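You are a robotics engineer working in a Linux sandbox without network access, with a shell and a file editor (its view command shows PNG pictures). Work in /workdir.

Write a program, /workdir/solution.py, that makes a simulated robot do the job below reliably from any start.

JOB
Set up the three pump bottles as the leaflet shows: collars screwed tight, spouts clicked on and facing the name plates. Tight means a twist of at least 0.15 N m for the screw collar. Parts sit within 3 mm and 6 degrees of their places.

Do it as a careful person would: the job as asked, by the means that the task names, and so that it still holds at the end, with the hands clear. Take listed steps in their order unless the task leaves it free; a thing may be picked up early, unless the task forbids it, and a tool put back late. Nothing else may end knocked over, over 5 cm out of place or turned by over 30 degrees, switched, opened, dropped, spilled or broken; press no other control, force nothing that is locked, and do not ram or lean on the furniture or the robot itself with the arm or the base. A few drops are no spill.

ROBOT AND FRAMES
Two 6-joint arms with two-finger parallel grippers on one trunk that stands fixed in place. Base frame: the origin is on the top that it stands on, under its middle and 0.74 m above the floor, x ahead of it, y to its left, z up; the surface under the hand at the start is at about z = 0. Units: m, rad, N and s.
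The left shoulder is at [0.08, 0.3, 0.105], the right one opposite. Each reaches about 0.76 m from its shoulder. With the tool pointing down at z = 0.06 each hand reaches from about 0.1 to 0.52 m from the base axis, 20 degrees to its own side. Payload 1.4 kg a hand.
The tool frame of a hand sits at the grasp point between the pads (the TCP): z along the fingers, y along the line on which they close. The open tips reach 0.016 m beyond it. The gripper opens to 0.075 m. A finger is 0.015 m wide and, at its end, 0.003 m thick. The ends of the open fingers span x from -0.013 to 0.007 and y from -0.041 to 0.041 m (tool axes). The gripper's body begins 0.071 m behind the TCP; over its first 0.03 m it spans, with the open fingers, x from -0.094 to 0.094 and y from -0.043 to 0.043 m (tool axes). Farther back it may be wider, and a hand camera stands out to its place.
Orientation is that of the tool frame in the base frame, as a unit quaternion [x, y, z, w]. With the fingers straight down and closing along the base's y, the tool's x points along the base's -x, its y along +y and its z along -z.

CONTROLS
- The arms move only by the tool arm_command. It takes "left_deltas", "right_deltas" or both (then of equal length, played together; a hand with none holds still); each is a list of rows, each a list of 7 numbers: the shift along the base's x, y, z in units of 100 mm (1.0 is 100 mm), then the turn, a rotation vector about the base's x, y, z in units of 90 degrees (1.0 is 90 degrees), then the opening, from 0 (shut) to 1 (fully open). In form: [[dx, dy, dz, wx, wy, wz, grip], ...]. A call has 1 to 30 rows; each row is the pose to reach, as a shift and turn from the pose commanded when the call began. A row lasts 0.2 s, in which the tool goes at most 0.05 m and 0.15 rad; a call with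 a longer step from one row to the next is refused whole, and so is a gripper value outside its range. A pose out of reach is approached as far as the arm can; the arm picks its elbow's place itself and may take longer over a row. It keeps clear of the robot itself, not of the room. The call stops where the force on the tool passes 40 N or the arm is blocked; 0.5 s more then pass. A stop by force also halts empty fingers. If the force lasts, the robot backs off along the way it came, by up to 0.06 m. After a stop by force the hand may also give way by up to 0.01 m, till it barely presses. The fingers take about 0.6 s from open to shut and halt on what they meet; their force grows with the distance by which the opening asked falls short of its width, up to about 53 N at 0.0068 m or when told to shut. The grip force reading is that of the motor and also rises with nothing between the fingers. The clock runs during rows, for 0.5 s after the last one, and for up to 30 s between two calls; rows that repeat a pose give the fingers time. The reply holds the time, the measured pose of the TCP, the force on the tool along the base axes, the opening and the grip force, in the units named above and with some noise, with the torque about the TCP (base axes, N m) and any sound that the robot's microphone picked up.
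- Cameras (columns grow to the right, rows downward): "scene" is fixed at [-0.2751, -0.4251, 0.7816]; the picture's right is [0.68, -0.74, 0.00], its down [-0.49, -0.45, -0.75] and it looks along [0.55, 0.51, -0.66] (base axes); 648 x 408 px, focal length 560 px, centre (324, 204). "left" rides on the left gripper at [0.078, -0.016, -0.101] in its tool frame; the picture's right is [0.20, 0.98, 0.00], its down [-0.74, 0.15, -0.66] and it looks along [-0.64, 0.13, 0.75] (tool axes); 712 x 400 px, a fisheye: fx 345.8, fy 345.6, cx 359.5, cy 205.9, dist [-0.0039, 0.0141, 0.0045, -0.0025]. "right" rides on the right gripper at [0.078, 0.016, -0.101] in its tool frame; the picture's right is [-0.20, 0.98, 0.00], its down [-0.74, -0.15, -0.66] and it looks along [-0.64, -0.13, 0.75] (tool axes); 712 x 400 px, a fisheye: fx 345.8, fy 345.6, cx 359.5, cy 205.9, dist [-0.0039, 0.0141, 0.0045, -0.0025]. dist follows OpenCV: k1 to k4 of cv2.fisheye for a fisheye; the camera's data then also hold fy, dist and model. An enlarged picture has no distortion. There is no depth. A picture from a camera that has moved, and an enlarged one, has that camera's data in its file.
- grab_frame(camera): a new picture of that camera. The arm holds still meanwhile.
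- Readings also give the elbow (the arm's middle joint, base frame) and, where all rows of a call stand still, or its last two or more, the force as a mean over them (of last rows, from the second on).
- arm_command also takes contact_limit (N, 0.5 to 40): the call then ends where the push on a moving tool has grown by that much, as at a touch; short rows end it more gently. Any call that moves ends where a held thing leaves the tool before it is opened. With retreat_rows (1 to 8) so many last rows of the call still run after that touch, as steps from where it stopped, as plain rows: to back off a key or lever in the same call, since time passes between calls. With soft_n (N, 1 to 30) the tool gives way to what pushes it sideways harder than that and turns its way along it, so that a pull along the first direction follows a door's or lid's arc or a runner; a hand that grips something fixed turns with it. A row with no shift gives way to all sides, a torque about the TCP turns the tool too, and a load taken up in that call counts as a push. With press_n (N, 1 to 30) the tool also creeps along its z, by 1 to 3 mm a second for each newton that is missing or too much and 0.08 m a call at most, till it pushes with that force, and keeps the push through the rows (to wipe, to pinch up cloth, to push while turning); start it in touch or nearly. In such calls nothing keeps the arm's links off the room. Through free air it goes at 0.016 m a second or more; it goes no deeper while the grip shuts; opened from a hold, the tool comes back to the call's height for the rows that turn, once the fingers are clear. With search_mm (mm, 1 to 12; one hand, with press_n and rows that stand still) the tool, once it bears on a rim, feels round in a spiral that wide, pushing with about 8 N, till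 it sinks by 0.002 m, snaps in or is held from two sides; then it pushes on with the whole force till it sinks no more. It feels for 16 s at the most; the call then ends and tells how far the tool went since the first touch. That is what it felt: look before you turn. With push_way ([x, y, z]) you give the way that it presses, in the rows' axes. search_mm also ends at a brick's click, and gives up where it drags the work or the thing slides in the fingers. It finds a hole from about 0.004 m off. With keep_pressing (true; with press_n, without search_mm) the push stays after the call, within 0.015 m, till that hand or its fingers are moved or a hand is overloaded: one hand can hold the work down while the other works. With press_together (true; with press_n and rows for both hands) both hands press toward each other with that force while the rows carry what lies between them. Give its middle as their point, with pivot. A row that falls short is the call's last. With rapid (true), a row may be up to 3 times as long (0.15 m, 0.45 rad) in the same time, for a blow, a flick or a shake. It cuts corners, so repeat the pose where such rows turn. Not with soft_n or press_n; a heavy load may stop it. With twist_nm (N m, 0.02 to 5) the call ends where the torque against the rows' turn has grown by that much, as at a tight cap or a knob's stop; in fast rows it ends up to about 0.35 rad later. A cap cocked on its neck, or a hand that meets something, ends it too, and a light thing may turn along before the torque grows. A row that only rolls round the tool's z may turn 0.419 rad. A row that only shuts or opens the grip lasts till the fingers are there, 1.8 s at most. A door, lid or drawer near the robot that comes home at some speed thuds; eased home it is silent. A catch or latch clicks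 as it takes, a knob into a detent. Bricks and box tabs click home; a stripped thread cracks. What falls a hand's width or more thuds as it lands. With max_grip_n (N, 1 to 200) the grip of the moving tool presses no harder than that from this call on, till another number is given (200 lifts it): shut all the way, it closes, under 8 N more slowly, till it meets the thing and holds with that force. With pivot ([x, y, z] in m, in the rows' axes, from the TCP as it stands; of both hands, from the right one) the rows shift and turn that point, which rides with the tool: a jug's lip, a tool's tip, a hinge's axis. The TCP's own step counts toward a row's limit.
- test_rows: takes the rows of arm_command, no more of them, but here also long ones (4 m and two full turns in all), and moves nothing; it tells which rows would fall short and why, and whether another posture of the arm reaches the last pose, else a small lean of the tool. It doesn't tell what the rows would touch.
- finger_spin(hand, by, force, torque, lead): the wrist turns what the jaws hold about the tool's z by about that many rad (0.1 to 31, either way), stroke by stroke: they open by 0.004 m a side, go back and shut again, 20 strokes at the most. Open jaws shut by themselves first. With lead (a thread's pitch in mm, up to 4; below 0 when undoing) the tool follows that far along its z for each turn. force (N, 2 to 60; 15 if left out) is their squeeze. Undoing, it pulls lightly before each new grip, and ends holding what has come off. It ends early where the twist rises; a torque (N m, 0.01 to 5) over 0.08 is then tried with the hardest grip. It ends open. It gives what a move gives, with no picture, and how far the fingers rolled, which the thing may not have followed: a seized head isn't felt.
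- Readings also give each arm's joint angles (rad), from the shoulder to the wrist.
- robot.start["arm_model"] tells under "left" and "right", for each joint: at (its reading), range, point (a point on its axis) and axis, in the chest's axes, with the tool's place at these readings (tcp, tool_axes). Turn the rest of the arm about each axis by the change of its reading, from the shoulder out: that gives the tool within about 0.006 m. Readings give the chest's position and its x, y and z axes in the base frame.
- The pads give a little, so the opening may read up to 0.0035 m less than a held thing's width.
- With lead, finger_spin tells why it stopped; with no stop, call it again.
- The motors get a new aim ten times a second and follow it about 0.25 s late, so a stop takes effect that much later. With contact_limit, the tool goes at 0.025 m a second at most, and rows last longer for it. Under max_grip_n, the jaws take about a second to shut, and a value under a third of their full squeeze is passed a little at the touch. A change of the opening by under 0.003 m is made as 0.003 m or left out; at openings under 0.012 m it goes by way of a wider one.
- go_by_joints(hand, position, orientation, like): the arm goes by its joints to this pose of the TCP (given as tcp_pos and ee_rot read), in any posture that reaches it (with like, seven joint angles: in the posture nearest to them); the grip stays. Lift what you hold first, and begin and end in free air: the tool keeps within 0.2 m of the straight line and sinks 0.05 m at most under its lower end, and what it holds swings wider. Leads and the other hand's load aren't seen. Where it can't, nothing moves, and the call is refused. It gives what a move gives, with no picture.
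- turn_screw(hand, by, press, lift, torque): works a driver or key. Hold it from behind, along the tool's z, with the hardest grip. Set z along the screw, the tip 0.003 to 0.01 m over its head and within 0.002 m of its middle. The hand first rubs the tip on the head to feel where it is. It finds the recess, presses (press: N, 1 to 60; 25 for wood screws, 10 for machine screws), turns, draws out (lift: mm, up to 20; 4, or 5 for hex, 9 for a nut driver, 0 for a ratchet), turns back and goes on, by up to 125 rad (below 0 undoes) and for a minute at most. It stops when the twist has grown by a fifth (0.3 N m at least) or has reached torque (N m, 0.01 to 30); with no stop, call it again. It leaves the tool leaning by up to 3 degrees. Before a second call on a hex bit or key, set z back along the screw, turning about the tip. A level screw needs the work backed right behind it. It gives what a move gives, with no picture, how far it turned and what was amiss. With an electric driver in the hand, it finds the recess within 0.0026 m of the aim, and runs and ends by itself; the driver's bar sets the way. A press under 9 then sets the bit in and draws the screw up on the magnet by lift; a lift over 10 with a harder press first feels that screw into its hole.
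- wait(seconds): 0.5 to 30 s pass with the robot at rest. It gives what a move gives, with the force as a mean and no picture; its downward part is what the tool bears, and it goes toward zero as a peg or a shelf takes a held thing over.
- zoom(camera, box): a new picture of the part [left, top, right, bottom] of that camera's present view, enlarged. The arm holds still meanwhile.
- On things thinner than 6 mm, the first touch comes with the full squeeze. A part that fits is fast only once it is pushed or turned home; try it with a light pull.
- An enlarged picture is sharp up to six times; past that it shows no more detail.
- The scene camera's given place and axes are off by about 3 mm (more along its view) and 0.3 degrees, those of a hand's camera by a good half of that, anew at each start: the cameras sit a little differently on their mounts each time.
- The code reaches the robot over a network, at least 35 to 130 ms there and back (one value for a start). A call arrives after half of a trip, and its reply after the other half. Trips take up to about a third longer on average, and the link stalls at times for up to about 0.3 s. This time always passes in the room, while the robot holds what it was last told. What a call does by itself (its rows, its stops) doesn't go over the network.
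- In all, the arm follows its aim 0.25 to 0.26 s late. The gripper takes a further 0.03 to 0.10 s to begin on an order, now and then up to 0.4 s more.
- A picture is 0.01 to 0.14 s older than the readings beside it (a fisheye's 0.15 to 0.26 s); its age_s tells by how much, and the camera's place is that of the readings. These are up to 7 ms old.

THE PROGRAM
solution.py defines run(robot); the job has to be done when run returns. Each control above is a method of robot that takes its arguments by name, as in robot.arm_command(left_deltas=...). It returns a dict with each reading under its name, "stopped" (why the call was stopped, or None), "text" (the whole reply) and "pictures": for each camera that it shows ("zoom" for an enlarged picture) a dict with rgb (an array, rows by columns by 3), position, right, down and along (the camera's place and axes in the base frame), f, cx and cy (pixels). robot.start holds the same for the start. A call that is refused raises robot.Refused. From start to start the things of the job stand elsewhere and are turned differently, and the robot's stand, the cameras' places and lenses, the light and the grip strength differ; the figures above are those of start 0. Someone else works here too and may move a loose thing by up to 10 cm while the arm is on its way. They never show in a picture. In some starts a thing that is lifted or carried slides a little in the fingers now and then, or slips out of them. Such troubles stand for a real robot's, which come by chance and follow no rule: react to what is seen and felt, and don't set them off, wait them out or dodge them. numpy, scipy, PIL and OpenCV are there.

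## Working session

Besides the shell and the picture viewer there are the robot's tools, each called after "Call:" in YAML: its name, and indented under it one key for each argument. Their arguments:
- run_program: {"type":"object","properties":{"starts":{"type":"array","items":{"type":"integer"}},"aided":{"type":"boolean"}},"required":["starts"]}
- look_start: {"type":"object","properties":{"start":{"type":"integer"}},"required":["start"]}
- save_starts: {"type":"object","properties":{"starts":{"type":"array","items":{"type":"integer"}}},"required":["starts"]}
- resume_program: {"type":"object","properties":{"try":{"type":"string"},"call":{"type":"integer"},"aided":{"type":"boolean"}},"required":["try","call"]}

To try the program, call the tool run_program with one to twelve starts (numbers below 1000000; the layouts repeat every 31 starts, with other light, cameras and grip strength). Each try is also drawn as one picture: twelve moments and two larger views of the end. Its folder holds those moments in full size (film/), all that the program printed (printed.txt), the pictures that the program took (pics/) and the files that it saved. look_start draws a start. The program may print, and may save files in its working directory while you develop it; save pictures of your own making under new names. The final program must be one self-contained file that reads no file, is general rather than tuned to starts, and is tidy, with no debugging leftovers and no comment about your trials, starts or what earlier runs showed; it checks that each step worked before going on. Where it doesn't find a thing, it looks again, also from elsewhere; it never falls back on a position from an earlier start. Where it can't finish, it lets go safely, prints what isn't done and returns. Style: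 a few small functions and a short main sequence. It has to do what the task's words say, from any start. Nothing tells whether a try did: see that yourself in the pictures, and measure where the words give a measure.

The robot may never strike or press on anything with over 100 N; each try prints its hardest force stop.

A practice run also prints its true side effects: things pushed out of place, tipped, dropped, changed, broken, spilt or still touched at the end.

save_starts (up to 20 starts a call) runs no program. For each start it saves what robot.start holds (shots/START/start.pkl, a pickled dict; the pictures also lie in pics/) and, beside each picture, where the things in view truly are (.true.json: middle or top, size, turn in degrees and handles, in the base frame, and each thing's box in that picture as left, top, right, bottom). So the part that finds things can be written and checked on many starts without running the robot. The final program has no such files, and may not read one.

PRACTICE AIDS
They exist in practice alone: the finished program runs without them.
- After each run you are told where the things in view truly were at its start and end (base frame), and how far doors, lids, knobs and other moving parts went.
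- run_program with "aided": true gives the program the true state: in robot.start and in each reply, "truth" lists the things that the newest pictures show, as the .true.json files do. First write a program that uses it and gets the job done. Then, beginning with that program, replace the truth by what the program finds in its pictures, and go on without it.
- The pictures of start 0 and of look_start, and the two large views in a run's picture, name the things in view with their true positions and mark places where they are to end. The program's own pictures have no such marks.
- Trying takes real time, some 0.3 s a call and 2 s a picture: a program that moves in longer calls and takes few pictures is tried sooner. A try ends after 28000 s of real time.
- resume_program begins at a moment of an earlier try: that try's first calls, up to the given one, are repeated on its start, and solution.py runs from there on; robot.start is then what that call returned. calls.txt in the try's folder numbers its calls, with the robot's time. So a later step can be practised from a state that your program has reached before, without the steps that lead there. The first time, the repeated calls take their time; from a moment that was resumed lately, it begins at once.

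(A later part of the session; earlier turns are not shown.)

```bash
cd /workdir && cat src/a_geometry.py src/b_shapes.py src/c_belief.py
```

```text
"""Set up three pump bottles in their tray, in the leaflet's order.

The arms are soft and their readings are off by degrees, so the program keeps one Kalman filter over
the cameras, the arms' errors and every part.  It is fed by fitting the parts' edges to pictures.
"""
import collections
import contextlib
import copy
import itertools
from functools import partial

import cv2
import numpy as np
from scipy.spatial.transform import Rotation

MM, DEG = 1e-3, np.pi / 180
inv, norm = np.linalg.inv, np.linalg.norm


# ---------------------------------------------------------------- poses (4 x 4, or stacks of them)

def pose(shift=(0, 0, 0), turn=(0, 0, 0)):
    shift, turn = np.broadcast_arrays(np.array(shift, float), np.array(turn, float))
    T = np.zeros(shift.shape[:-1] + (4, 4))
    T[..., :3, :3] = Rotation.from_rotvec(turn.reshape(-1, 3).copy()).as_matrix().reshape(T[..., :3, :3].shape)
    T[..., :3, 3], T[..., 3, 3] = shift, 1
    return T


def at(x=0, y=0, z=0, yaw=0):
    x, y, z, yaw = np.broadcast_arrays(x, y, z, yaw)
    return pose(np.stack([x, y, z], -1), yaw[..., None] * [0, 0, 1])


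def moved(d):
    return pose(d[..., :3], d[..., 3:])


def twist(T):
    turn = Rotation.from_matrix(T[..., :3, :3].reshape(-1, 3, 3)).as_rotvec()
    return np.concatenate([T[..., :3, 3], turn.reshape(T.shape[:-2] + (3,))], -1)


def raised(T, height):
    return at(z=height) @ T


def line(poses):
    """Closely spaced poses on the straight lines through these."""
    return np.vstack([a @ moved(np.linspace(0, 1, 16)[:, None] * twist(inv(a) @ b)) for a, b in zip(poses, poses[1:])])


def resampled(rows, lengths, fractions):
    """The polyline through the rows, whose pieces have these lengths, at fractions of its whole length."""
    marks = np.r_[0, np.cumsum(lengths + 1e-9)]
    return np.array([np.interp(fractions * marks[-1], marks, column) for column in rows.T]).T


def apply(T, points):
    return points @ T[..., :3, :3].swapaxes(-1, -2) + T[..., None, :3, 3]


def placed(T, balls):
    centres = apply(T, balls[:, :3])
    return np.concatenate([centres, np.broadcast_to(balls[:, 3:], centres.shape[:-1] + (1,))], -1)


def lattice(region, step, z=0):
    return np.array(list(itertools.product(*[np.arange(low, high, step) for low, high in zip(*region)], [z])))


def unit(v):
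    return v / np.maximum(norm(v, axis=-1, keepdims=True), 1e-12)


def heading(T):
    return np.arctan2(T[..., 1, 0], T[..., 0, 0])


def is_upright(T):
    return T[2, 2] > .9


def pointing(yaw, tilt):
    """Tool orientation: fingers down, tilted up toward the direction yaw."""
    return at(yaw=yaw) @ pose(turn=(np.pi - np.asarray(tilt))[..., None] * [0, 1, 0])


def doubt(xy=0, z=0, tilt=0, yaw=0):
    """Standard deviations of a pose, from mm and degrees."""
    return np.array([xy * MM, xy * MM, z * MM, tilt * DEG, tilt * DEG, yaw * DEG])


# ---------------------------------------------------------------- shapes (sizes in mm)

def ring(a, b, r, z, steps):
    """Outline of an a x b rectangle with corner radius r."""
    corners = np.repeat([[1, 1], [-1, 1], [-1, -1], [1, -1]], steps + 1, 0) * [a / 2 - r, b / 2 - r]
    angle = (np.arange(4)[:, None] + np.linspace(0, 1, steps + 1)).ravel() * np.pi / 2
    return np.c_[corners + r * np.c_[np.cos(angle), np.sin(angle)], np.full(len(angle), z)]


def loft(rings, kinds, place=np.eye(4), step=3):
    """Edge points of the surface through the rings: position, direction, both face normals, sharpness.

    An inner ring is of kind s (sharp), o (seen only as an outline) or - (never seen)."""
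    V = apply(place, np.array(rings, float) * MM)
    W = np.roll(V, -1, 1)
    N = unit(np.cross(W[1:] - V[:-1], V[1:] - W[:-1]))
    lines = [(V[i + 1, j], W[i + 1, j], N[i, j], N[i + 1, j], kind == 's')
             for i, kind in enumerate(kinds) if kind != '-' for j in range(V.shape[1])]
    lines += [(V[i, j], V[i + 1, j], N[i, j - 1], N[i, j], N[i, j - 1] @ N[i, j] < .5)
              for i, j in np.ndindex(N.shape[:2]) if abs(N[i, j - 1] @ N[i, j]) < .99999]
    return np.array([[*(a + (b - a) * (k + .5) / n), *unit(b - a), *n1, *n2, sharp]
                     for a, b, n1, n2, sharp in lines
                     for n in [max(1, round(norm(b - a) / MM / step))] for k in range(n)])


def lathe(profile, kinds, place=np.eye(4), step=3):
    angle = np.arange(40) * np.pi / 20
    return loft([np.c_[np.cos(angle), np.sin(angle), np.ones(40)] * [max(r, .01), max(r, .01), z]
                 for r, z in profile], kinds, place, step)


def block(a, b, height, place=np.eye(4), step=3):
    sizes = (.01, .01, 0), (a, b, 0), (a, b, height), (.01, .01, height)
    return loft([ring(a, b, 0, z, 0) for a, b, z in sizes], 'ss', place, step)


def rim(a, b, r, place):
    edges = loft([ring(a + 2, b + 2, r + 1, 0, 2), ring(a, b, r, 0, 2), ring(a, b, r, -1, 2)], 's', place, 4)
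    return edges[edges[:, 12] > 0]


def prism(a, b, r, bottom, top, x=0, y=0):
    """A solid with rounded upright edges: its centre's pose and [half sizes, radius]."""
    return at(x * MM, y * MM, (bottom + top) / 2 * MM), np.array([a / 2, b / 2, (top - bottom) / 2, r]) * MM


def drum(r, bottom, top):
    return prism(2 * r, 2 * r, r, bottom, top)


def finger_edges(side):
    rings = [[[6.5, y, z], [x, inner + (y - inner) * taper, z], [x, inner, z], [6.5, inner, z]]
             for z, x, y, inner, taper in FINGER]
    edges = loft(rings + [np.mean(rings[-1], 0) + np.array(rings[-1]) * [.01, .01, 0]], '--o', step=1.5)
    return edges[edges[:, 2] > -.05] * [1, side, 1, 1, side, 1, 1, side, 1, 1, side, 1, 0]


def turned(T, edges):
    """The edges in the frame in which their own has the pose T."""
    vectors = edges[:, 3:12].reshape(-1, 3) @ T[:3, :3].T
    return np.c_[apply(T, edges[:, :3]), vectors.reshape(-1, 9), edges[:, 12]]


def hidden(eye, points, solids, grow):
    """Which points lie in or behind one of the solids."""
    covered = np.zeros(len(points), bool)
    for place, size in solids:
        near, far = apply(inv(place), eye[None])[0], apply(inv(place), points)
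        reach = np.abs(FACES) @ (size[:3] - [size[3], size[3], 0]) + size[3] * (FACES[:, 2] == 0) + grow
        slope = (far - near) @ FACES.T + 1e-12
        cut = (reach - FACES @ near) / slope
        covered |= np.where(slope < 0, cut, 0).max(1) < np.where(slope > 0, cut, 1).min(1)
    return covered


def gaps(balls, solids):
    """How far each sphere [x, y, z, radius] is from the nearest solid."""
    gap, centres = np.ones(balls.shape[:-1]), balls[..., :3].reshape(-1, 3)
    low, high = centres.min(0), centres.max(0)
    for place, (a, b, c, r) in solids:
        if norm(place[:3, 3] - place[:3, 3].clip(low, high)) > norm([a, b, c]) + .07:
            continue
        x, y, z = abs(place[:3, :3].T @ (centres - place[:3, 3]).T) - np.c_[[a - r, b - r, c]]
        flat = np.hypot(np.maximum(x, 0), np.maximum(y, 0)) + np.minimum(np.maximum(x, y), 0) - r
        distance = np.hypot(np.maximum(flat, 0), np.maximum(z, 0)) + np.minimum(np.maximum(flat, z), 0)
        gap = np.minimum(gap, distance.reshape(gap.shape) - balls[..., 3])
    return gap


LOOSE, FALLEN = doubt(3, 1, .3, 4), doubt(7, 7, 7, 10)


class Shape:
    """Edges for the cameras, solids for the planner, and the yaws (degrees) to try when searching."""
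    seen, step, loose, upright, fallen = 1, 3 * MM, np.diag(LOOSE ** 2), True, None

    def __init__(self, edges, solids, middle=(0, 0, 0), yaws=(0,)):
        self.edges, self.solids, self.middle = np.vstack(edges), solids, np.array(middle) * MM
        self.radius = norm(self.edges[:, :3] - self.middle, axis=1).max()
        self.rests, self.centre, self.outlines = at(yaw=np.array(yaws) * DEG), np.eye(4), {}
        self.balls = np.vstack([self.filled(*solid) for solid in solids] + [np.zeros((0, 4))])

    @staticmethod
    def filled(place, size):
        r = max(size[:3].min(), size[:3].max() / 6)
        spans = [np.linspace(r - half, half - r, int(half / r + .7)) if half > 1.3 * r else [0] for half in size[:3]]
        centres = apply(place, np.array(list(itertools.product(*spans))))
        return np.c_[centres, np.full(len(centres), r)]

    def facing(self, eye):
        """The edges that show from there: sharp ones and outlines."""
        view = eye - self.edges[:, :3]
        first, second = (view * self.edges[:, 6:9]).sum(1) > 0, (view * self.edges[:, 9:12]).sum(1) > 0
        edges = self.edges[np.where(self.edges[:, 12] > 0, first | second, first ^ second)]
        return edges[~hidden(eye, edges[:, :3], self.solids, -.6 * MM)]

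    def outline(self, eye):
        """Ninety of the edges that show from about there."""
        side = tuple((8 * unit(eye - self.middle)).round())
        if side not in self.outlines:
            edges = self.facing(eye)
            self.outlines[side] = edges[np.linspace(0, len(edges) - 1, 90).astype(int)]
        return self.outlines[side]

    def tipped(self, yaw, tilt, roll=0):
        """The shape's pose when it is turned so and touches the table, with its middle over the origin."""
        T = at(yaw=yaw) @ pose(turn=np.asarray(tilt)[..., None] * [0, 1, 0]) @ at(yaw=roll) @ pose(-self.middle)
        return raised(T, -apply(T, self.edges[:, :3])[..., 2].min(-1))

    def tumbled(self, tilts, rolls):
        """A copy that is sought at these tilts and rolls (degrees), on the table and on the tray."""
        shape = copy.copy(self)
        yaw, tilt, roll = np.array(list(itertools.product(range(0, 360, 15), tilts, rolls))).T
        rests, pivot = self.tipped(yaw * DEG, tilt * DEG, roll * DEG), pose(self.middle)
        shape.rests = np.vstack([rests, raised(rests[(roll == 0) & (tilt < 100)], .03)])
        spread = twist(pivot @ moved(1e-3 * np.diag(FALLEN)) @ inv(pivot)) / 1e-3
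        shape.step, shape.loose, shape.upright = 5 * MM, spread.T @ spread, False
        return shape


class Part(Shape):
    """A shape that is handled: the grip is at a height over its foot, that deep beyond the TCP.

    The hand aims as if the part stood with the lean, and lifts it by the rise.  What its camera can't tell
    of the held part's pose is not seen, and taken to stay as it was gripped."""

    def __init__(self, *shape, height, depth, width, force, sides, symmetric, slack=18, rise=45,
                 lean=(0, 0, 0), seen=1):
        super().__init__(*shape)
        self.width, self.gape, self.rise = width * MM, (width + slack) * MM, rise * MM
        self.centre, self.force, self.symmetric, self.seen = at(z=height * MM), force, symmetric, np.array(seen)
        self.round = symmetric and len(sides) > 4
        self.turns = at(yaw=np.array(sides if symmetric else [0]) * DEG)
        self.lean = self.centre @ pose(turn=np.array(lean) * DEG) @ inv(self.centre)
        self.grasps = self.centre @ pointing(np.array(sides) * DEG, np.r_[TILTS, STEEP][:, None]) @ at(z=-depth * MM)


TILTS = np.array([-45, -30, -15, 0, 10, 20, 30, 36, 42, 47, 52, 60, 75]) * DEG
STEEP = np.array([-135, -120, -105, -90, -75, -60, -52, 90, 105, 120, 135]) * DEG
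SIDES = np.arange(16) * np.pi / 8
FACES = np.vstack([np.c_[np.cos(SIDES), np.sin(SIDES), np.zeros(16)], [[0, 0, 1], [0, 0, -1]]])
FINGER = (-58, -69, 26.6, 3.5, .6), (-35, -49, 17, 2.4, .6), (-12, -30, 7.6, 1.3, .6), (14.6, -5.4, 2.8, 0, 1)
TRAY_TOP = 33.7
POCKETS = {'blue': 75, 'cream': 0, 'red': -75}
TRAY = Shape([block(100, 230, TRAY_TOP, step=4)]
             + [rim(a, b, r, at(x * MM, y * MM, TRAY_TOP * MM)) for y in POCKETS.values()
                for a, b, r, x in ((52.2, 52.2, 4, 14), (5.4, 45.6, 1.5, -37))],
             [prism(100, 230, 0, 0, TRAY_TOP)], (0, 0, 30), range(-9, 10, 3))
RACK = Shape([block(180, 88, 18, at(y=-.0185), 6), block(180, 40, 98, at(y=.0425), 6)],
             [prism(180, 85, 0, 0, 18, y=-20), prism(180, 36, 0, 0, 98, y=44.5)], (0, 0, 18), range(-30, 31, 3))
RACK_HOLES, RACK_SLOTS = at([-.062, 0, .062], .0424, .01), at([-.062, 0, .062], -.0297, .008)
BOTTLE = Part([loft([ring(49 - 2 * d, 49 - 2 * d, 5.6 - d, z, 4) for d, z in
                     ((3, 0), (1, 0), (0, 1.5), (0, 86.5), (1, 88), (3, 88))], 'oooo', step=4),
               lathe([(11.4, 91), (11.4, 103), (10.4, 104), (8, 104), (8, 103.5)], 'oos')],
              [prism(49, 49, 5.6, 0, 88), drum(11.4, 88, 104)], (0, 0, 60), range(0, 90, 10),
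              height=72, depth=0, width=49, force=40, sides=range(0, 360, 90), symmetric=True)
PUMP = Part([lathe([(0, 0), (2.4, 0), (2.4, 52), (7, 62), (7, 88), (11.2, 88), (11.2, 90), (6.9, 90), (6.9, 104),
                    (4, 104), (4, 123.2), (3.2, 124), (0, 124)], 'o-o-os-s-oo')],
            [drum(2.4, 0, 62), drum(6.9, 62, 104), drum(11.2, 88, 90), drum(4, 104, 124)], (0, 0, 95),
            height=100.5, depth=10, width=13.8, force=40, sides=range(0, 360, 15), symmetric=True, rise=100)
COLLAR = Part([lathe([(0, 0), (15.7, 0), (15.7, 15.9), (14.9, 16.7), (7.3, 16.7), (7.3, 16.2)], 'ooss')],
              [drum(15.7, 0, 16.7)], (0, 0, 10),
              height=11, depth=10, width=31.4, force=25, sides=range(0, 360, 15), symmetric=True)
NOZZLE = pose((0, 0, .0171), (0, 90 * DEG, 0))
SPOUT = Part([lathe([(0, 0), (9, 0), (9, 11.8), (12.5, 11.8), (12.5, 21.5), (11.6, 22.4), (0, 22.4)], 'o-oos'),
              lathe([(3.1, 13.5), (3.1, 33)], '', NOZZLE, 1),
              lathe([(3, 1), (2.9, 8), (0, 8)], 'o', pose((.034, 0, .0171), (0, 125 * DEG, 0)), 1)],
             [drum(9, 0, 11.8), drum(12.5, 11.8, 22.4), (NOZZLE @ at(z=.025), np.array([3.1, 3.1, 13, 3.1]) * MM)],
             (0, 0, 16), range(0, 360, 10), height=16, depth=10, width=25, force=40,
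             sides=(-30, -15, 0, 15, 30, 150, 165, 180, 195, 210), symmetric=False)
PLATE = Part([block(4, 43.8, 31.8)], [prism(4, 43.8, 0, 0, 31.8)], (0, 0, 20),
             height=27, depth=10, width=43.8, force=30, sides=(0,), symmetric=False, slack=10,
             lean=(6, 0, 3), seen=(1, 1, 1, 1, 0, 1))
BOTTLE.fallen = BOTTLE.tumbled((0, 20, 45, 70, 90, 110, 128, 150, 180), (0, 30, 60))
PUMP.fallen = PUMP.tumbled((0, 45, 68, 85, 102, 120), [0])
LEAN = pose((0, 0, .006), (0, 30 * DEG, 0))
LEAFLET = Shape([block(.1, w, h, LEAN @ at(0, y * MM, z * MM), 12) for w, h, y, z in
                 ((420, 297, 0, 0), (200, 257, 100, 8), (200, 257, 0, 8), (400, 129, 0, 8), (90, 40, -150, 42))],
                [(LEAN @ at(.021, 0, .145), np.array([.02, .21, .152, 0]))], (60, 0, 100), np.arange(-6, 7, 1.5))
POLE = [drum(51, 0, 40), drum(36, 40, 95), (pose((-.078, 0, .31), (0, -18 * DEG, 0)), np.array([.02, .02, .26, .02]))]
FOOT = [prism(72, 220, 0, 0, 40)]
# Left of the tray stand the things and the leaflet of another job.
NEIGHBOURS = [prism(340, 800, 0, 0, 70, 30, 733), (at(.2, .68) @ LEAFLET.solids[0][0], LEAFLET.solids[0][1])]
TABLE = np.array([[-.37, -.41], [.27, .45]])


# ---------------------------------------------------------------- the Kalman filter

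class Belief:
    """Mean x and covariance P of all errors.  A pose is a function of x, or of a stack X of such."""

    def __init__(self):
        self.x, self.P = np.zeros(0), np.zeros((0, 0))

    def add(self, sigma):
        block = slice(len(self.x), len(self.x) + len(sigma))
        self.x, self.P = np.pad(self.x, (0, len(sigma))), np.pad(self.P, (0, len(sigma)))
        self.fade(block, 0, sigma)
        return block

    def fade(self, block, keep, sigma):
        self.x[block] *= keep
        self.P[block] *= np.c_[keep]
        self.P[:, block] *= keep
        self.P[block, block] += np.diag(np.square(sigma))

    def linear(self, function):
        """The pose at the mean, and how its twist changes with x."""
        T = function(self.x + 1e-6 * np.eye(len(self.x) + 1, len(self.x), -1))
        return T[0], twist(inv(T[0]) @ T[1:]).T / 1e-6

    def fuse(self, J, H, b):
        """Take in a measurement of J dx, given as information matrix H and vector b."""
        gain = self.P @ J.T @ inv(np.eye(len(H)) + H @ J @ self.P @ J.T)
        self.x = self.x + gain @ b
        P = self.P - gain @ H @ J @ self.P
        self.P = (P + P.T) / 2

    def pin(self, function, sigma):
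        """Take in that the pose is the identity, to within sigma."""
        T, J = self.linear(function)
        H = np.diag(1 / np.square(sigma))
        self.fuse(J, H, H @ twist(inv(T)))


class Frame:
    """An uncertain pose that rides on a parent (None: the table).  Its errors turn about the pivot."""

    def __init__(self, belief, parent, rest, sigma, pivot=np.eye(4)):
        self.belief, self.block, self.pivot = belief, belief.add(sigma), pivot
        self.parent, self.rest = parent, rest

    def pose(self, X=None):
        T = self.rest @ self.pivot @ moved((self.belief.x if X is None else X)[..., self.block]) @ inv(self.pivot)
        return T if self.parent is None else self.parent.pose(X) @ T

    def seen_from(self, other):
        return self.pose if other is None else lambda X=None: inv(other.pose(X)) @ self.pose(X)

    def put(self, parent, rest, sigma):
        self.parent, self.rest = parent, rest
        self.belief.fade(self.block, 0, sigma)

    def loosen(self, sigma):
        self.belief.fade(self.block, 1, sigma)

    def attach(self, parent, sigma):
        """Change the parent and keep the pose."""
        rest, J = self.belief.linear(lambda X: self.seen_from(parent)(X) @ self.pivot)
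        change = np.eye(J.shape[1])
        change[self.block] = J
        self.belief.P = change @ self.belief.P @ change.T
        self.belief.x[self.block] = 0
        self.parent, self.rest = parent, rest @ inv(self.pivot)
        self.loosen(sigma)


class Thing(Frame):
    def __init__(self, belief, name, shape, parent=None):
        super().__init__(belief, parent, None, doubt(.1), shape.centre)
        self.name, self.shape, self.sought, self.tints = name, shape, shape, []

    def known(self):
        return self.rest is not None and (not isinstance(self.parent, Thing) or self.parent.known())

    def base(self):
        """What stands on the table: the thing itself, or the one that bears it."""
        return self.parent.base() if isinstance(self.parent, Thing) else self

    def middle(self):
        return apply(self.pose(), self.shape.middle[None])[0]

    def halo(self):
        """Points just outside the thing's edges."""
        edges = self.shape.edges
        return apply(self.pose(), edges[:, :3] + 4 * MM * unit(edges[:, 6:9] + edges[:, 9:12]))

    def solids(self):
        T = self.pose()
        return [(T @ place, size) for place, size in self.shape.solids]
```

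```bash
cd /workdir && cat src/d_vision.py src/e_arm.py
```

```text
# ---------------------------------------------------------------- fitting shapes to pictures

# Information matrix and vector, the twist found, the share of edges that agree, and the share in view.
Fit = collections.namedtuple('Fit', 'H b twist agreement shown')


def camera_pose(data):
    axes = Rotation.from_matrix(np.c_[data['right'], data['down'], data['along']])
    return pose(data['position'], axes.as_rotvec())


def thinned(rows, limit):
    return rows[np.linspace(0, len(rows) - 1, min(limit, len(rows))).astype(int)]


class Picture:
    """All poses and points here are in the camera's frame."""

    def __init__(self, data):
        self.data, self.f, self.size = data, data['f'], np.array(data['rgb'].shape[1::-1])
        image = cv2.GaussianBlur(16 * np.sqrt(data['rgb'].astype(np.float32) + 4), (0, 0), 1)
        self.dx, self.dy = (cv2.Sobel(image, -1, i, 1 - i, scale=1 / 8) for i in (1, 0))
        levels = np.log(cv2.blur(data['rgb'], (3, 3)) + np.float32(4))
        self.ratios, self.white = levels[..., [0, 2]] - levels[..., 1:2], 0
        self.maps, self.solids, self.balls = {}, [], np.zeros((0, 4))

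    def project(self, points):
        data, scale = self.data, 1 / np.maximum(points[..., 2], 1e-3)
        if 'dist' in data:
            radius = np.hypot(points[..., 0], points[..., 1]) + 1e-12
            angle = np.arctan2(radius, points[..., 2])
            scale = angle * np.polyval([*data['dist'][::-1], 1], angle ** 2) / radius
        return points[..., :2] * scale[..., None] * [self.f, data.get('fy', self.f)] + [data['cx'] - .5, data['cy'] - .5]

    def inside(self, points, margin=5):
        pixels = self.project(points)
        return (points[:, 2] > .3 * norm(points, axis=1)) & (pixels > margin).all(1) & (pixels < self.size - margin).all(1)

    def block(self, view, solids, balls):
        """Take note of what may hide things."""
        balls = placed(view, balls)
        self.solids = [(view @ place, size) for place, size in solids]
        self.balls = balls[norm(balls[:, :3], axis=1) > balls[:, 3] + .03]

    def clear(self, points):
        along = (points @ self.balls[:, :3].T / (points ** 2).sum(1)[:, None]).clip(0, 1)
        miss = norm(along[..., None] * points[:, None] - self.balls[:, :3], axis=2) - self.balls[:, 3]
        return (miss > MM).all(1) & ~hidden(np.zeros(3), points, self.solids, MM)

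    def sees(self, points):
        shown = self.inside(points)
        shown[shown] = self.clear(points[shown])
        return shown

    def visible(self, shape, T, limit=300):
        edges = shape.facing(inv(T)[:3, 3])
        shown = self.sees(apply(T, edges[:, :3]))
        return thinned(edges[shown], limit), shown.mean()

    def tints(self, points):
        """Log ratios of red and blue to green."""
        u, v = self.project(points).round().clip(0, self.size - 1).astype(int).T
        return self.ratios[v, u] - self.white

    def around(self, tint):
        """A copy that has edges only in and around the areas of that tint."""
        picture, alike = copy.copy(self), abs(np.log((self.ratios - self.white) @ [1, 1j] / complex(*tint) + 1e-6)) < .65
        near = cv2.dilate(cv2.erode(np.uint8(alike), np.ones((7, 7))), np.ones((19, 19)))[..., None]
        picture.dx, picture.dy, picture.maps = self.dx * near, self.dy * near, {}
        return picture

    def outline(self, edges, T):
        """Pixels of the edge points and the edges' normals there."""
        pixels = self.project(apply(T, edges[..., :3]))
        along = unit(self.project(apply(T, edges[..., :3] + 1e-4 * edges[..., 3:6])) - pixels)
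        return pixels, along[..., ::-1] * [-1, 1]

    def slopes(self, edges, T):
        """How far each edge point moves along its normal with each part of a twist of T."""
        pixels, normals = self.outline(edges, T)
        shifted = self.project(apply(T @ moved(1e-5 * np.eye(6)), edges[:, :3]))
        return ((shifted - pixels) * normals).sum(2).T / 1e-5

    @staticmethod
    def strength(dx, dy, cos, sin):
        across, along = norm(dx * cos + dy * sin, axis=-1), norm(dy * cos - dx * sin, axis=-1)
        return np.maximum(across - along, 0)

    def edge_maps(self, blur):
        """For eight directions, how much nearer than usual each pixel is to an edge of that direction."""
        if not self.maps:
            self.maps[0] = []
            for cos, sin in np.float32(FACES[:8, :2]):
                m = self.strength(self.dx, self.dy, cos, sin)
                ahead, behind = (cv2.warpAffine(m, np.array([[1, 0, k * cos], [0, 1, k * sin]]), m.shape[::-1]) for k in (1, -1))
                self.maps[0].append((m > ahead) * (m >= behind) * m ** 2 / (m ** 2 + 4))
        if blur not in self.maps:
            near = [cv2.GaussianBlur(m, (0, 0), blur) for m in self.maps[0]]
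            self.maps[blur] = np.minimum(np.array([m - cv2.blur(m, (10 * blur + 1,) * 2) for m in near]) * 2.5 * blur, .6)
        return self.maps[blur]

    def lookup(self, edges, T):
        pixels, normals = self.outline(edges, T)
        u, v = np.moveaxis(pixels.round().astype(int), -1, 0)
        return np.round(np.arctan2(normals[..., 1], normals[..., 0]) * 8 / np.pi).astype(int) % 8, v, u

    def agreement(self, maps, way, v, u):
        v_in, u_in = v.clip(0, self.size[1] - 1), u.clip(0, self.size[0] - 1)
        return (maps[way, v_in, u_in] * (v == v_in) * (u == u_in)).mean(-1)

    def match(self, edges, T, sigma):
        """Offset along each normal to the best edge nearby, and its weight."""
        pixels, normals = self.outline(edges, T)
        steps = np.arange(-3 * sigma - 1, 3 * sigma + 1.1, .5)
        lines = [np.float32(pixels[:, None] + steps[:, None] * normals[:, None] + side * normals[:, None, ::-1] * [1, -1])
                 for side in (-1.5, 0, 1.5)]
        dx, dy = (sum(cv2.remap(g, line, None, cv2.INTER_LINEAR) for line in lines) / 3 for g in (self.dx, self.dy))
        profile = self.strength(dx, dy, normals[:, :1, None], normals[:, 1:, None])
        left, mid, right = profile[:, :-2], profile[:, 1:-1], profile[:, 2:]
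        weight = (mid > left) * (mid >= right) * (mid > 1) * mid / (mid + 3) * np.exp(-.5 * (steps[1:-1] / sigma) ** 2)
        offset = steps[1:-1] + .25 * (left - right) / np.minimum(left - 2 * mid + right, -1e-6) * (weight > 0)
        best = np.arange(len(edges)), weight.argmax(1)
        return offset[best], weight[best]

    def search(self, edges, T, S):
        """The most likely twist of T under the prior covariance S, by narrowing a cloud of guesses."""
        rng, G = np.random.default_rng(0), self.slopes(edges, T)
        root = np.linalg.cholesky(S + 1e-12 * np.eye(6))
        cloud = best = rng.standard_normal((3000, 6)) * 1.3
        for _ in range(6):
            spread = np.sqrt(np.mean((G @ root @ np.cov(cloud.T) * (G @ root)).sum(1)))
            if spread < 1.5:
                break
            maps = self.edge_maps(2 ** int(np.clip(np.log2(spread / 3), 0, 3)))
            merit = 60 * self.agreement(maps, *self.lookup(edges, T @ moved(cloud @ root.T))) - .5 * (cloud ** 2).sum(1)
            best = cloud[np.argsort(-merit)[:25]]
            cloud = np.repeat(best, 40, 0) + rng.multivariate_normal(np.zeros(6), .4 * np.cov(best.T), 1000)
        return root @ best[:5].mean(0) * (len(best) == 25)

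    def fit(self, visible, T, S):
        """Fit edges near T, whose twist has the covariance S.  None if they are out of sight."""
        edges, _ = visible(T)
        if len(edges) < 12:
            return None
        d = self.search(thinned(edges, 100), T, S)
        fine = max(1, .3 * MM * self.f / np.median(norm(apply(T, edges[:, :3]), axis=1)))
        for sigma in np.r_[2, 1.5, np.ones(10)] * fine:
            place = T @ moved(d)
            edges, shown = visible(place)
            if len(edges) < 12:
                return None
            (offset, weight), G = self.match(edges, place, sigma), self.slopes(edges, place)
            trust = weight * min(.5, 25 / len(edges)) / (.6 * fine) ** 2
            H, b = G.T * trust @ G, G.T * trust @ (offset + G @ d)
            d, last = S @ np.linalg.solve(np.eye(6) + H @ S, b), d
            if sigma == fine and (d - last) @ H @ (d - last) < .05:
                break
        return Fit(H, b, d, np.mean(weight > .25), shown)

    def scan(self, shape, view, region):
        """Poses on the table inside the region (low and high corner) where the shape may be, best first."""
        step, found, height = shape.step, [], inv(view)[2, 3]
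        n = int(np.clip(.04 * height / step, 4, 14))
        tile = lattice([[-n, -n], [n, n]], 1) * step
        for x, y, _ in lattice(region + n * step, 2 * n * step):
            middle = np.array([[x, y, shape.middle[2]]])
            spots = apply(view, middle + tile)
            keep = (self.inside if shape is LEAFLET else self.sees)(spots) & (norm(spots, axis=1) < 2 * height + .05)
            if not keep.any():
                continue
            du, dv = (self.project(spots[keep]) - self.project(apply(view, middle))).round().astype(int).T[..., None, None]
            maps = self.edge_maps(2 ** int(np.clip(np.log2(step * self.f / norm(spots[0])), shape.radius > .06, 3 - shape.upright)))
            for rests in np.array_split(at(x, y) @ shape.rests, len(shape.rests) // 72 + 1):
                edges = np.array([shape.outline(eye) for eye in inv(view @ rests)[:, :3, 3]])
                way, v, u = self.lookup(edges, view @ rests)
                scores = self.agreement(maps, way, v + dv, u + du)
                found += zip(scores.max(0), pose(tile[keep][scores.argmax(0)]) @ rests)
        best = []
        for score, T in sorted(found, key=lambda f: -f[0]):
            if len(best) < 10 and score > .05 and all(norm(T[:3, 3] - other[:3, 3]) > .02 for other in best):
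                best.append(T)
        return best


# ---------------------------------------------------------------- an arm

JOINTS = [0, 1, 3, 4, 5, 6]
FRICTION, SCATTER = np.array([.36, .75, .85, .75, .63, .6]) * DEG, .16 * DEG
STIFFNESS = np.array([80, 80, 80, 10, 10, 10])
# Spread of the joints' offsets, sag and play, of the arm's foot and of the tool's mount.
ARM_ERRORS = np.r_[np.array([1, 1, 1, 4, 1.5, 1.5]) * DEG, np.array([0, .3, .3, .8, 1.2, .5]),
                   np.array([.25, .1, .08, .08, .15, .15]) * DEG, doubt(6, 6, .9, 1.5), doubt(1.5, 1.5, .3, .5)]
OPEN, LEAST_BEND = .075, 29 * DEG
WOBBLE = doubt(.5, .5, .12, .12)


def finger_balls():
    table, balls = np.array(FINGER), []
    for z in 13, 8, 2, -5, -13, -23, -35, -48, -62:
        back, outer, inner = (np.interp(z, table[:, 0], table[:, k]) for k in (1, 2, 3))
        r = max(2.5, (outer - inner) / 2)
        balls += [(x, (outer + inner) / 2, z, r) for x in np.linspace(6.5 - r, back + r, int((6.5 - back) / (r + 2)) + 1)]
    return np.array(balls + [(-80, 14, -72, 16)]) * MM


def hand_balls(side):
    body = [(x, y, -92, 20) for x in (-76, -46, -16) for y in (-26, 0, 26)] + [(-44, 0, z, 35) for z in (-120, -150)]
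    body += [(x, 0, -76, 14) for x in (-76, -58, -40)]
    stalk = [(x, -side * (x + 20) * .16, -126, 13) for x in (0, 20, 40, 60)]
    return np.array(body + stalk + [(82, -16 * side, -112, 21)]) * MM


class Arm:
    """Kinematics with the estimated errors.  q are joint readings; each method takes stacks, too."""

    def __init__(self, belief, start, name):
        self.belief, self.name, self.side = belief, name, 1 if name == 'left' else -1
        model, chest = start['arm_model'][name], np.array(start['chest position'])
        self.zero, self.range, axes, points = (np.array(model[k])[JOINTS] for k in ('at', 'range', 'axis', 'point'))
        self.axes, self.points, self.range[2, 0] = unit(axes), points + chest, LEAST_BEND
        self.screws = np.zeros((6, 4, 4))
        self.screws[:, :3, :3] = np.cross(np.eye(3), self.axes[:, None])
        self.screws[:, :3, 3] = -np.cross(self.axes, self.points)
        self.tool = pose(model['tcp'] + chest, Rotation.from_matrix(np.transpose(model['tool_axes'])).as_rotvec())
        self.straight = np.r_[0, self.zero[1:3], np.pi - self.zero[1:3].sum(), np.pi / 2, 0]
        self.shifts = self.jacobian(self.zero).T * [1, 1, 1, 0, 0, 0]
        self.errors, self.wobble = belief.add(ARM_ERRORS), belief.add(WOBBLE)
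        self.q = self.command = self.zero
        self.held, self.opening, self.adrift, self.refused = None, OPEN, True, np.zeros((0, 6))
        self.fingers = [Thing(belief, 'finger', Shape([finger_edges(s)], []), self) for s in (1, -1)]
        self.read(start)
        self.camera = Frame(belief, self, inv(self.read_pose) @ camera_pose(start['pictures'][name]), doubt(1.5, 1.5, .2, .2))
        foot, shoulder, elbow, wrist, motor, _ = self.points
        bend = elbow + [.06, 0, .06]
        self.limbs = [np.vstack([np.c_[np.linspace(a, b, n), np.full(n, r)] for a, b, n, r in limb]) for limb in (
            [(foot * [1, 1, .5], shoulder, 2, .05)], [(shoulder, elbow, 7, .042)],
            [(elbow, bend, 2, .06), (bend, wrist, 6, .042)], [(wrist, motor, 3, .04)])]
        self.hand, self.finger = hand_balls(self.side), finger_balls()

    def links(self, q):
        angle = (q - self.zero)[..., None, None]
        turns = np.eye(4) + np.sin(angle) * self.screws + (1 - np.cos(angle)) * (self.screws @ self.screws)
        return list(itertools.accumulate(np.moveaxis(turns, -3, 0), np.matmul))

    def fk(self, q):
        return self.links(q)[-1] @ self.tool

    def jacobian(self, q):
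        """Rows: the tool's shift and turn in the base frame.  Columns: joints."""
        links = np.stack(self.links(q), -3)
        axes = (links[..., :3, :3] @ self.axes[..., None])[..., 0]
        lever = (links[..., 5:, :, :] @ self.tool)[..., :3, 3] - apply(links, self.points[:, None])[..., 0, :]
        return np.concatenate([np.cross(axes, lever), axes], -1).swapaxes(-1, -2)

    def ik(self, T):
        """Closed form: the last two axes meet, and the three before them are parallel."""
        links = self.links(self.straight)
        home, sign = links[-1] @ self.tool, np.sign(self.axes[[0, 4, 5], [2, 0, 2]])
        _, shoulder, elbow, wrist, motor, _ = [apply(link, p[None])[0] - self.points[0] for link, p in zip(links, self.points)]
        centre = np.r_[wrist[:2], motor[2]] + self.points[0]
        target = apply(T @ inv(home), centre[None])[..., 0, :] - self.points[0]
        swing = np.arctan2(target[..., 1], target[..., 0])
        R = (at(yaw=-swing) @ T @ inv(home))[..., :3, :3]
        pitch, roll = np.arctan2(R[..., 0, 2], R[..., 2, 2]), np.arctan2(R[..., 1, 0], R[..., 1, 1])
        shoulder, upper, fore = (v[0] + 1j * v[2] for v in (shoulder, elbow - shoulder, wrist - elbow))
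        span = norm(target[..., :2], axis=-1) + 1j * (target[..., 2] + (wrist[2] - motor[2]) * np.exp(-1j * pitch)) - shoulder
        cos = (abs(span) ** 2 + abs(upper) ** 2 - abs(fore) ** 2) / (2 * abs(span) * abs(upper))
        reached = abs(upper) * span / abs(span) * np.exp(1j * np.arccos(cos.clip(-1, 1)))
        first, second = np.angle(upper / reached), np.angle(fore / (span - reached))
        q = np.stack([sign[0] * swing, first, second - first, pitch - second,
                      -sign[1] * np.arcsin(R[..., 1, 2].clip(-1, 1)), sign[2] * roll], -1)
        return self.straight + q

    def levers(self, q):
        """The lever of the hand's weight about each joint."""
        J, T = self.jacobian(q), self.fk(q)
        return J[..., 2, :] + (J[..., 3:, :] * np.cross(T[..., :3, :3] @ [-.04, 0, -.12], [0, 0, 1])[..., None]).sum(-2)

    def friction(self, q):
        """The lag at which each joint breaks free, which grows with its load."""
        loaded = [0, 0, 0, .55, .63, 0] + [0, 3.2, 0, 6, 12, 0] * abs(self.levers(q))
        return (loaded * DEG).clip(FRICTION, [1.5, 2.2, 1, 1.2, 1.5, 1] * FRICTION)

    def true_links(self, q, lag, X=None):
        X = self.belief.x if X is None else X
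        offset, sag, play, base, tool = np.split(X[..., self.errors], 5, -1)
        base = base - offset @ self.shifts
        error = offset + .1 * sag * self.levers(q) + play * np.tanh(lag / FRICTION)
        links = [moved(base) @ link for link in self.links(q + error)]
        return links[:4] + [links[5] @ self.tool @ moved(tool + X[..., self.wobble])]

    def pose(self, X=None):
        return self.true_links(self.q, self.command - self.q, X)[-1]

    def joints_for(self, T, lag=0):
        """The readings at which the tool truly is at T."""
        aim = T
        for _ in range(3):
            q = self.ik(aim).clip(*self.range.T)
            aim = T @ inv(self.true_links(q, lag)[-1]) @ self.fk(q)
        return self.ik(aim)

    def give(self, q, push=0):
        """How far the soft joints give way under their load, and when the tool pushes down that hard."""
        weight = 2 if self.held and self.held.shape is BOTTLE else .4
        return (weight - push) * self.jacobian(q)[..., 2, :] / STIFFNESS

    def lags(self, path):
        """How far the command must run ahead of each posture on the path, against the joints' friction."""
        frictions = self.friction(path)
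        anchor, ways = path[0], [((self.command - self.q - self.give(self.q)) / frictions[0]).clip(-1, 1)]
        for q in path[1:]:
            turning = abs(q - anchor) > .12 * DEG
            ways.append(np.where(turning, np.sign(q - anchor), ways[-1]))
            anchor = np.where(turning, q, anchor)
        return ways * frictions

    def strides(self, path):
        """The length of each piece of the path, as a share of the most that one row may do."""
        T = self.fk(path)
        steps = twist(inv(T[:-1]) @ T[1:])
        return np.maximum(norm(steps[:, :3], axis=1) / .05, norm(steps[:, 3:], axis=1) / .15)

    def margin(self, q):
        return np.minimum(q - self.range[:, 0], self.range[:, 1] - q).min(-1)

    def balls(self, q, width, extra=()):
        """The arm as spheres [x, y, z, radius]."""
        fingers = [(self.finger + [0, width / 2, 0, 0]) * [1, side, 1, 1] for side in (1, -1)]
        groups = zip(self.true_links(q, 0), self.limbs + [np.vstack([self.hand, *fingers, *extra])])
        return np.concatenate([placed(link, balls) for link, balls in groups], -2)

    def read(self, reply):
        self.read_pose = pose(reply[self.name + '_tcp_pos'], Rotation.from_quat(reply[self.name + '_ee_rot']).as_rotvec())
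        q = self.ik(self.read_pose)
        keep = np.exp(-norm(q - self.q) / .6)
        self.belief.fade(self.wobble, keep, WOBBLE * np.sqrt(1 - keep ** 2))
        self.q, self.width = q, reply[self.name + '_grip_width']
        for finger, side in zip(self.fingers, (1, -1)):
            finger.put(self, at(y=side * self.width / 2), [.1 * MM, .6 * MM, .1 * MM, 0, 0, 0])
```

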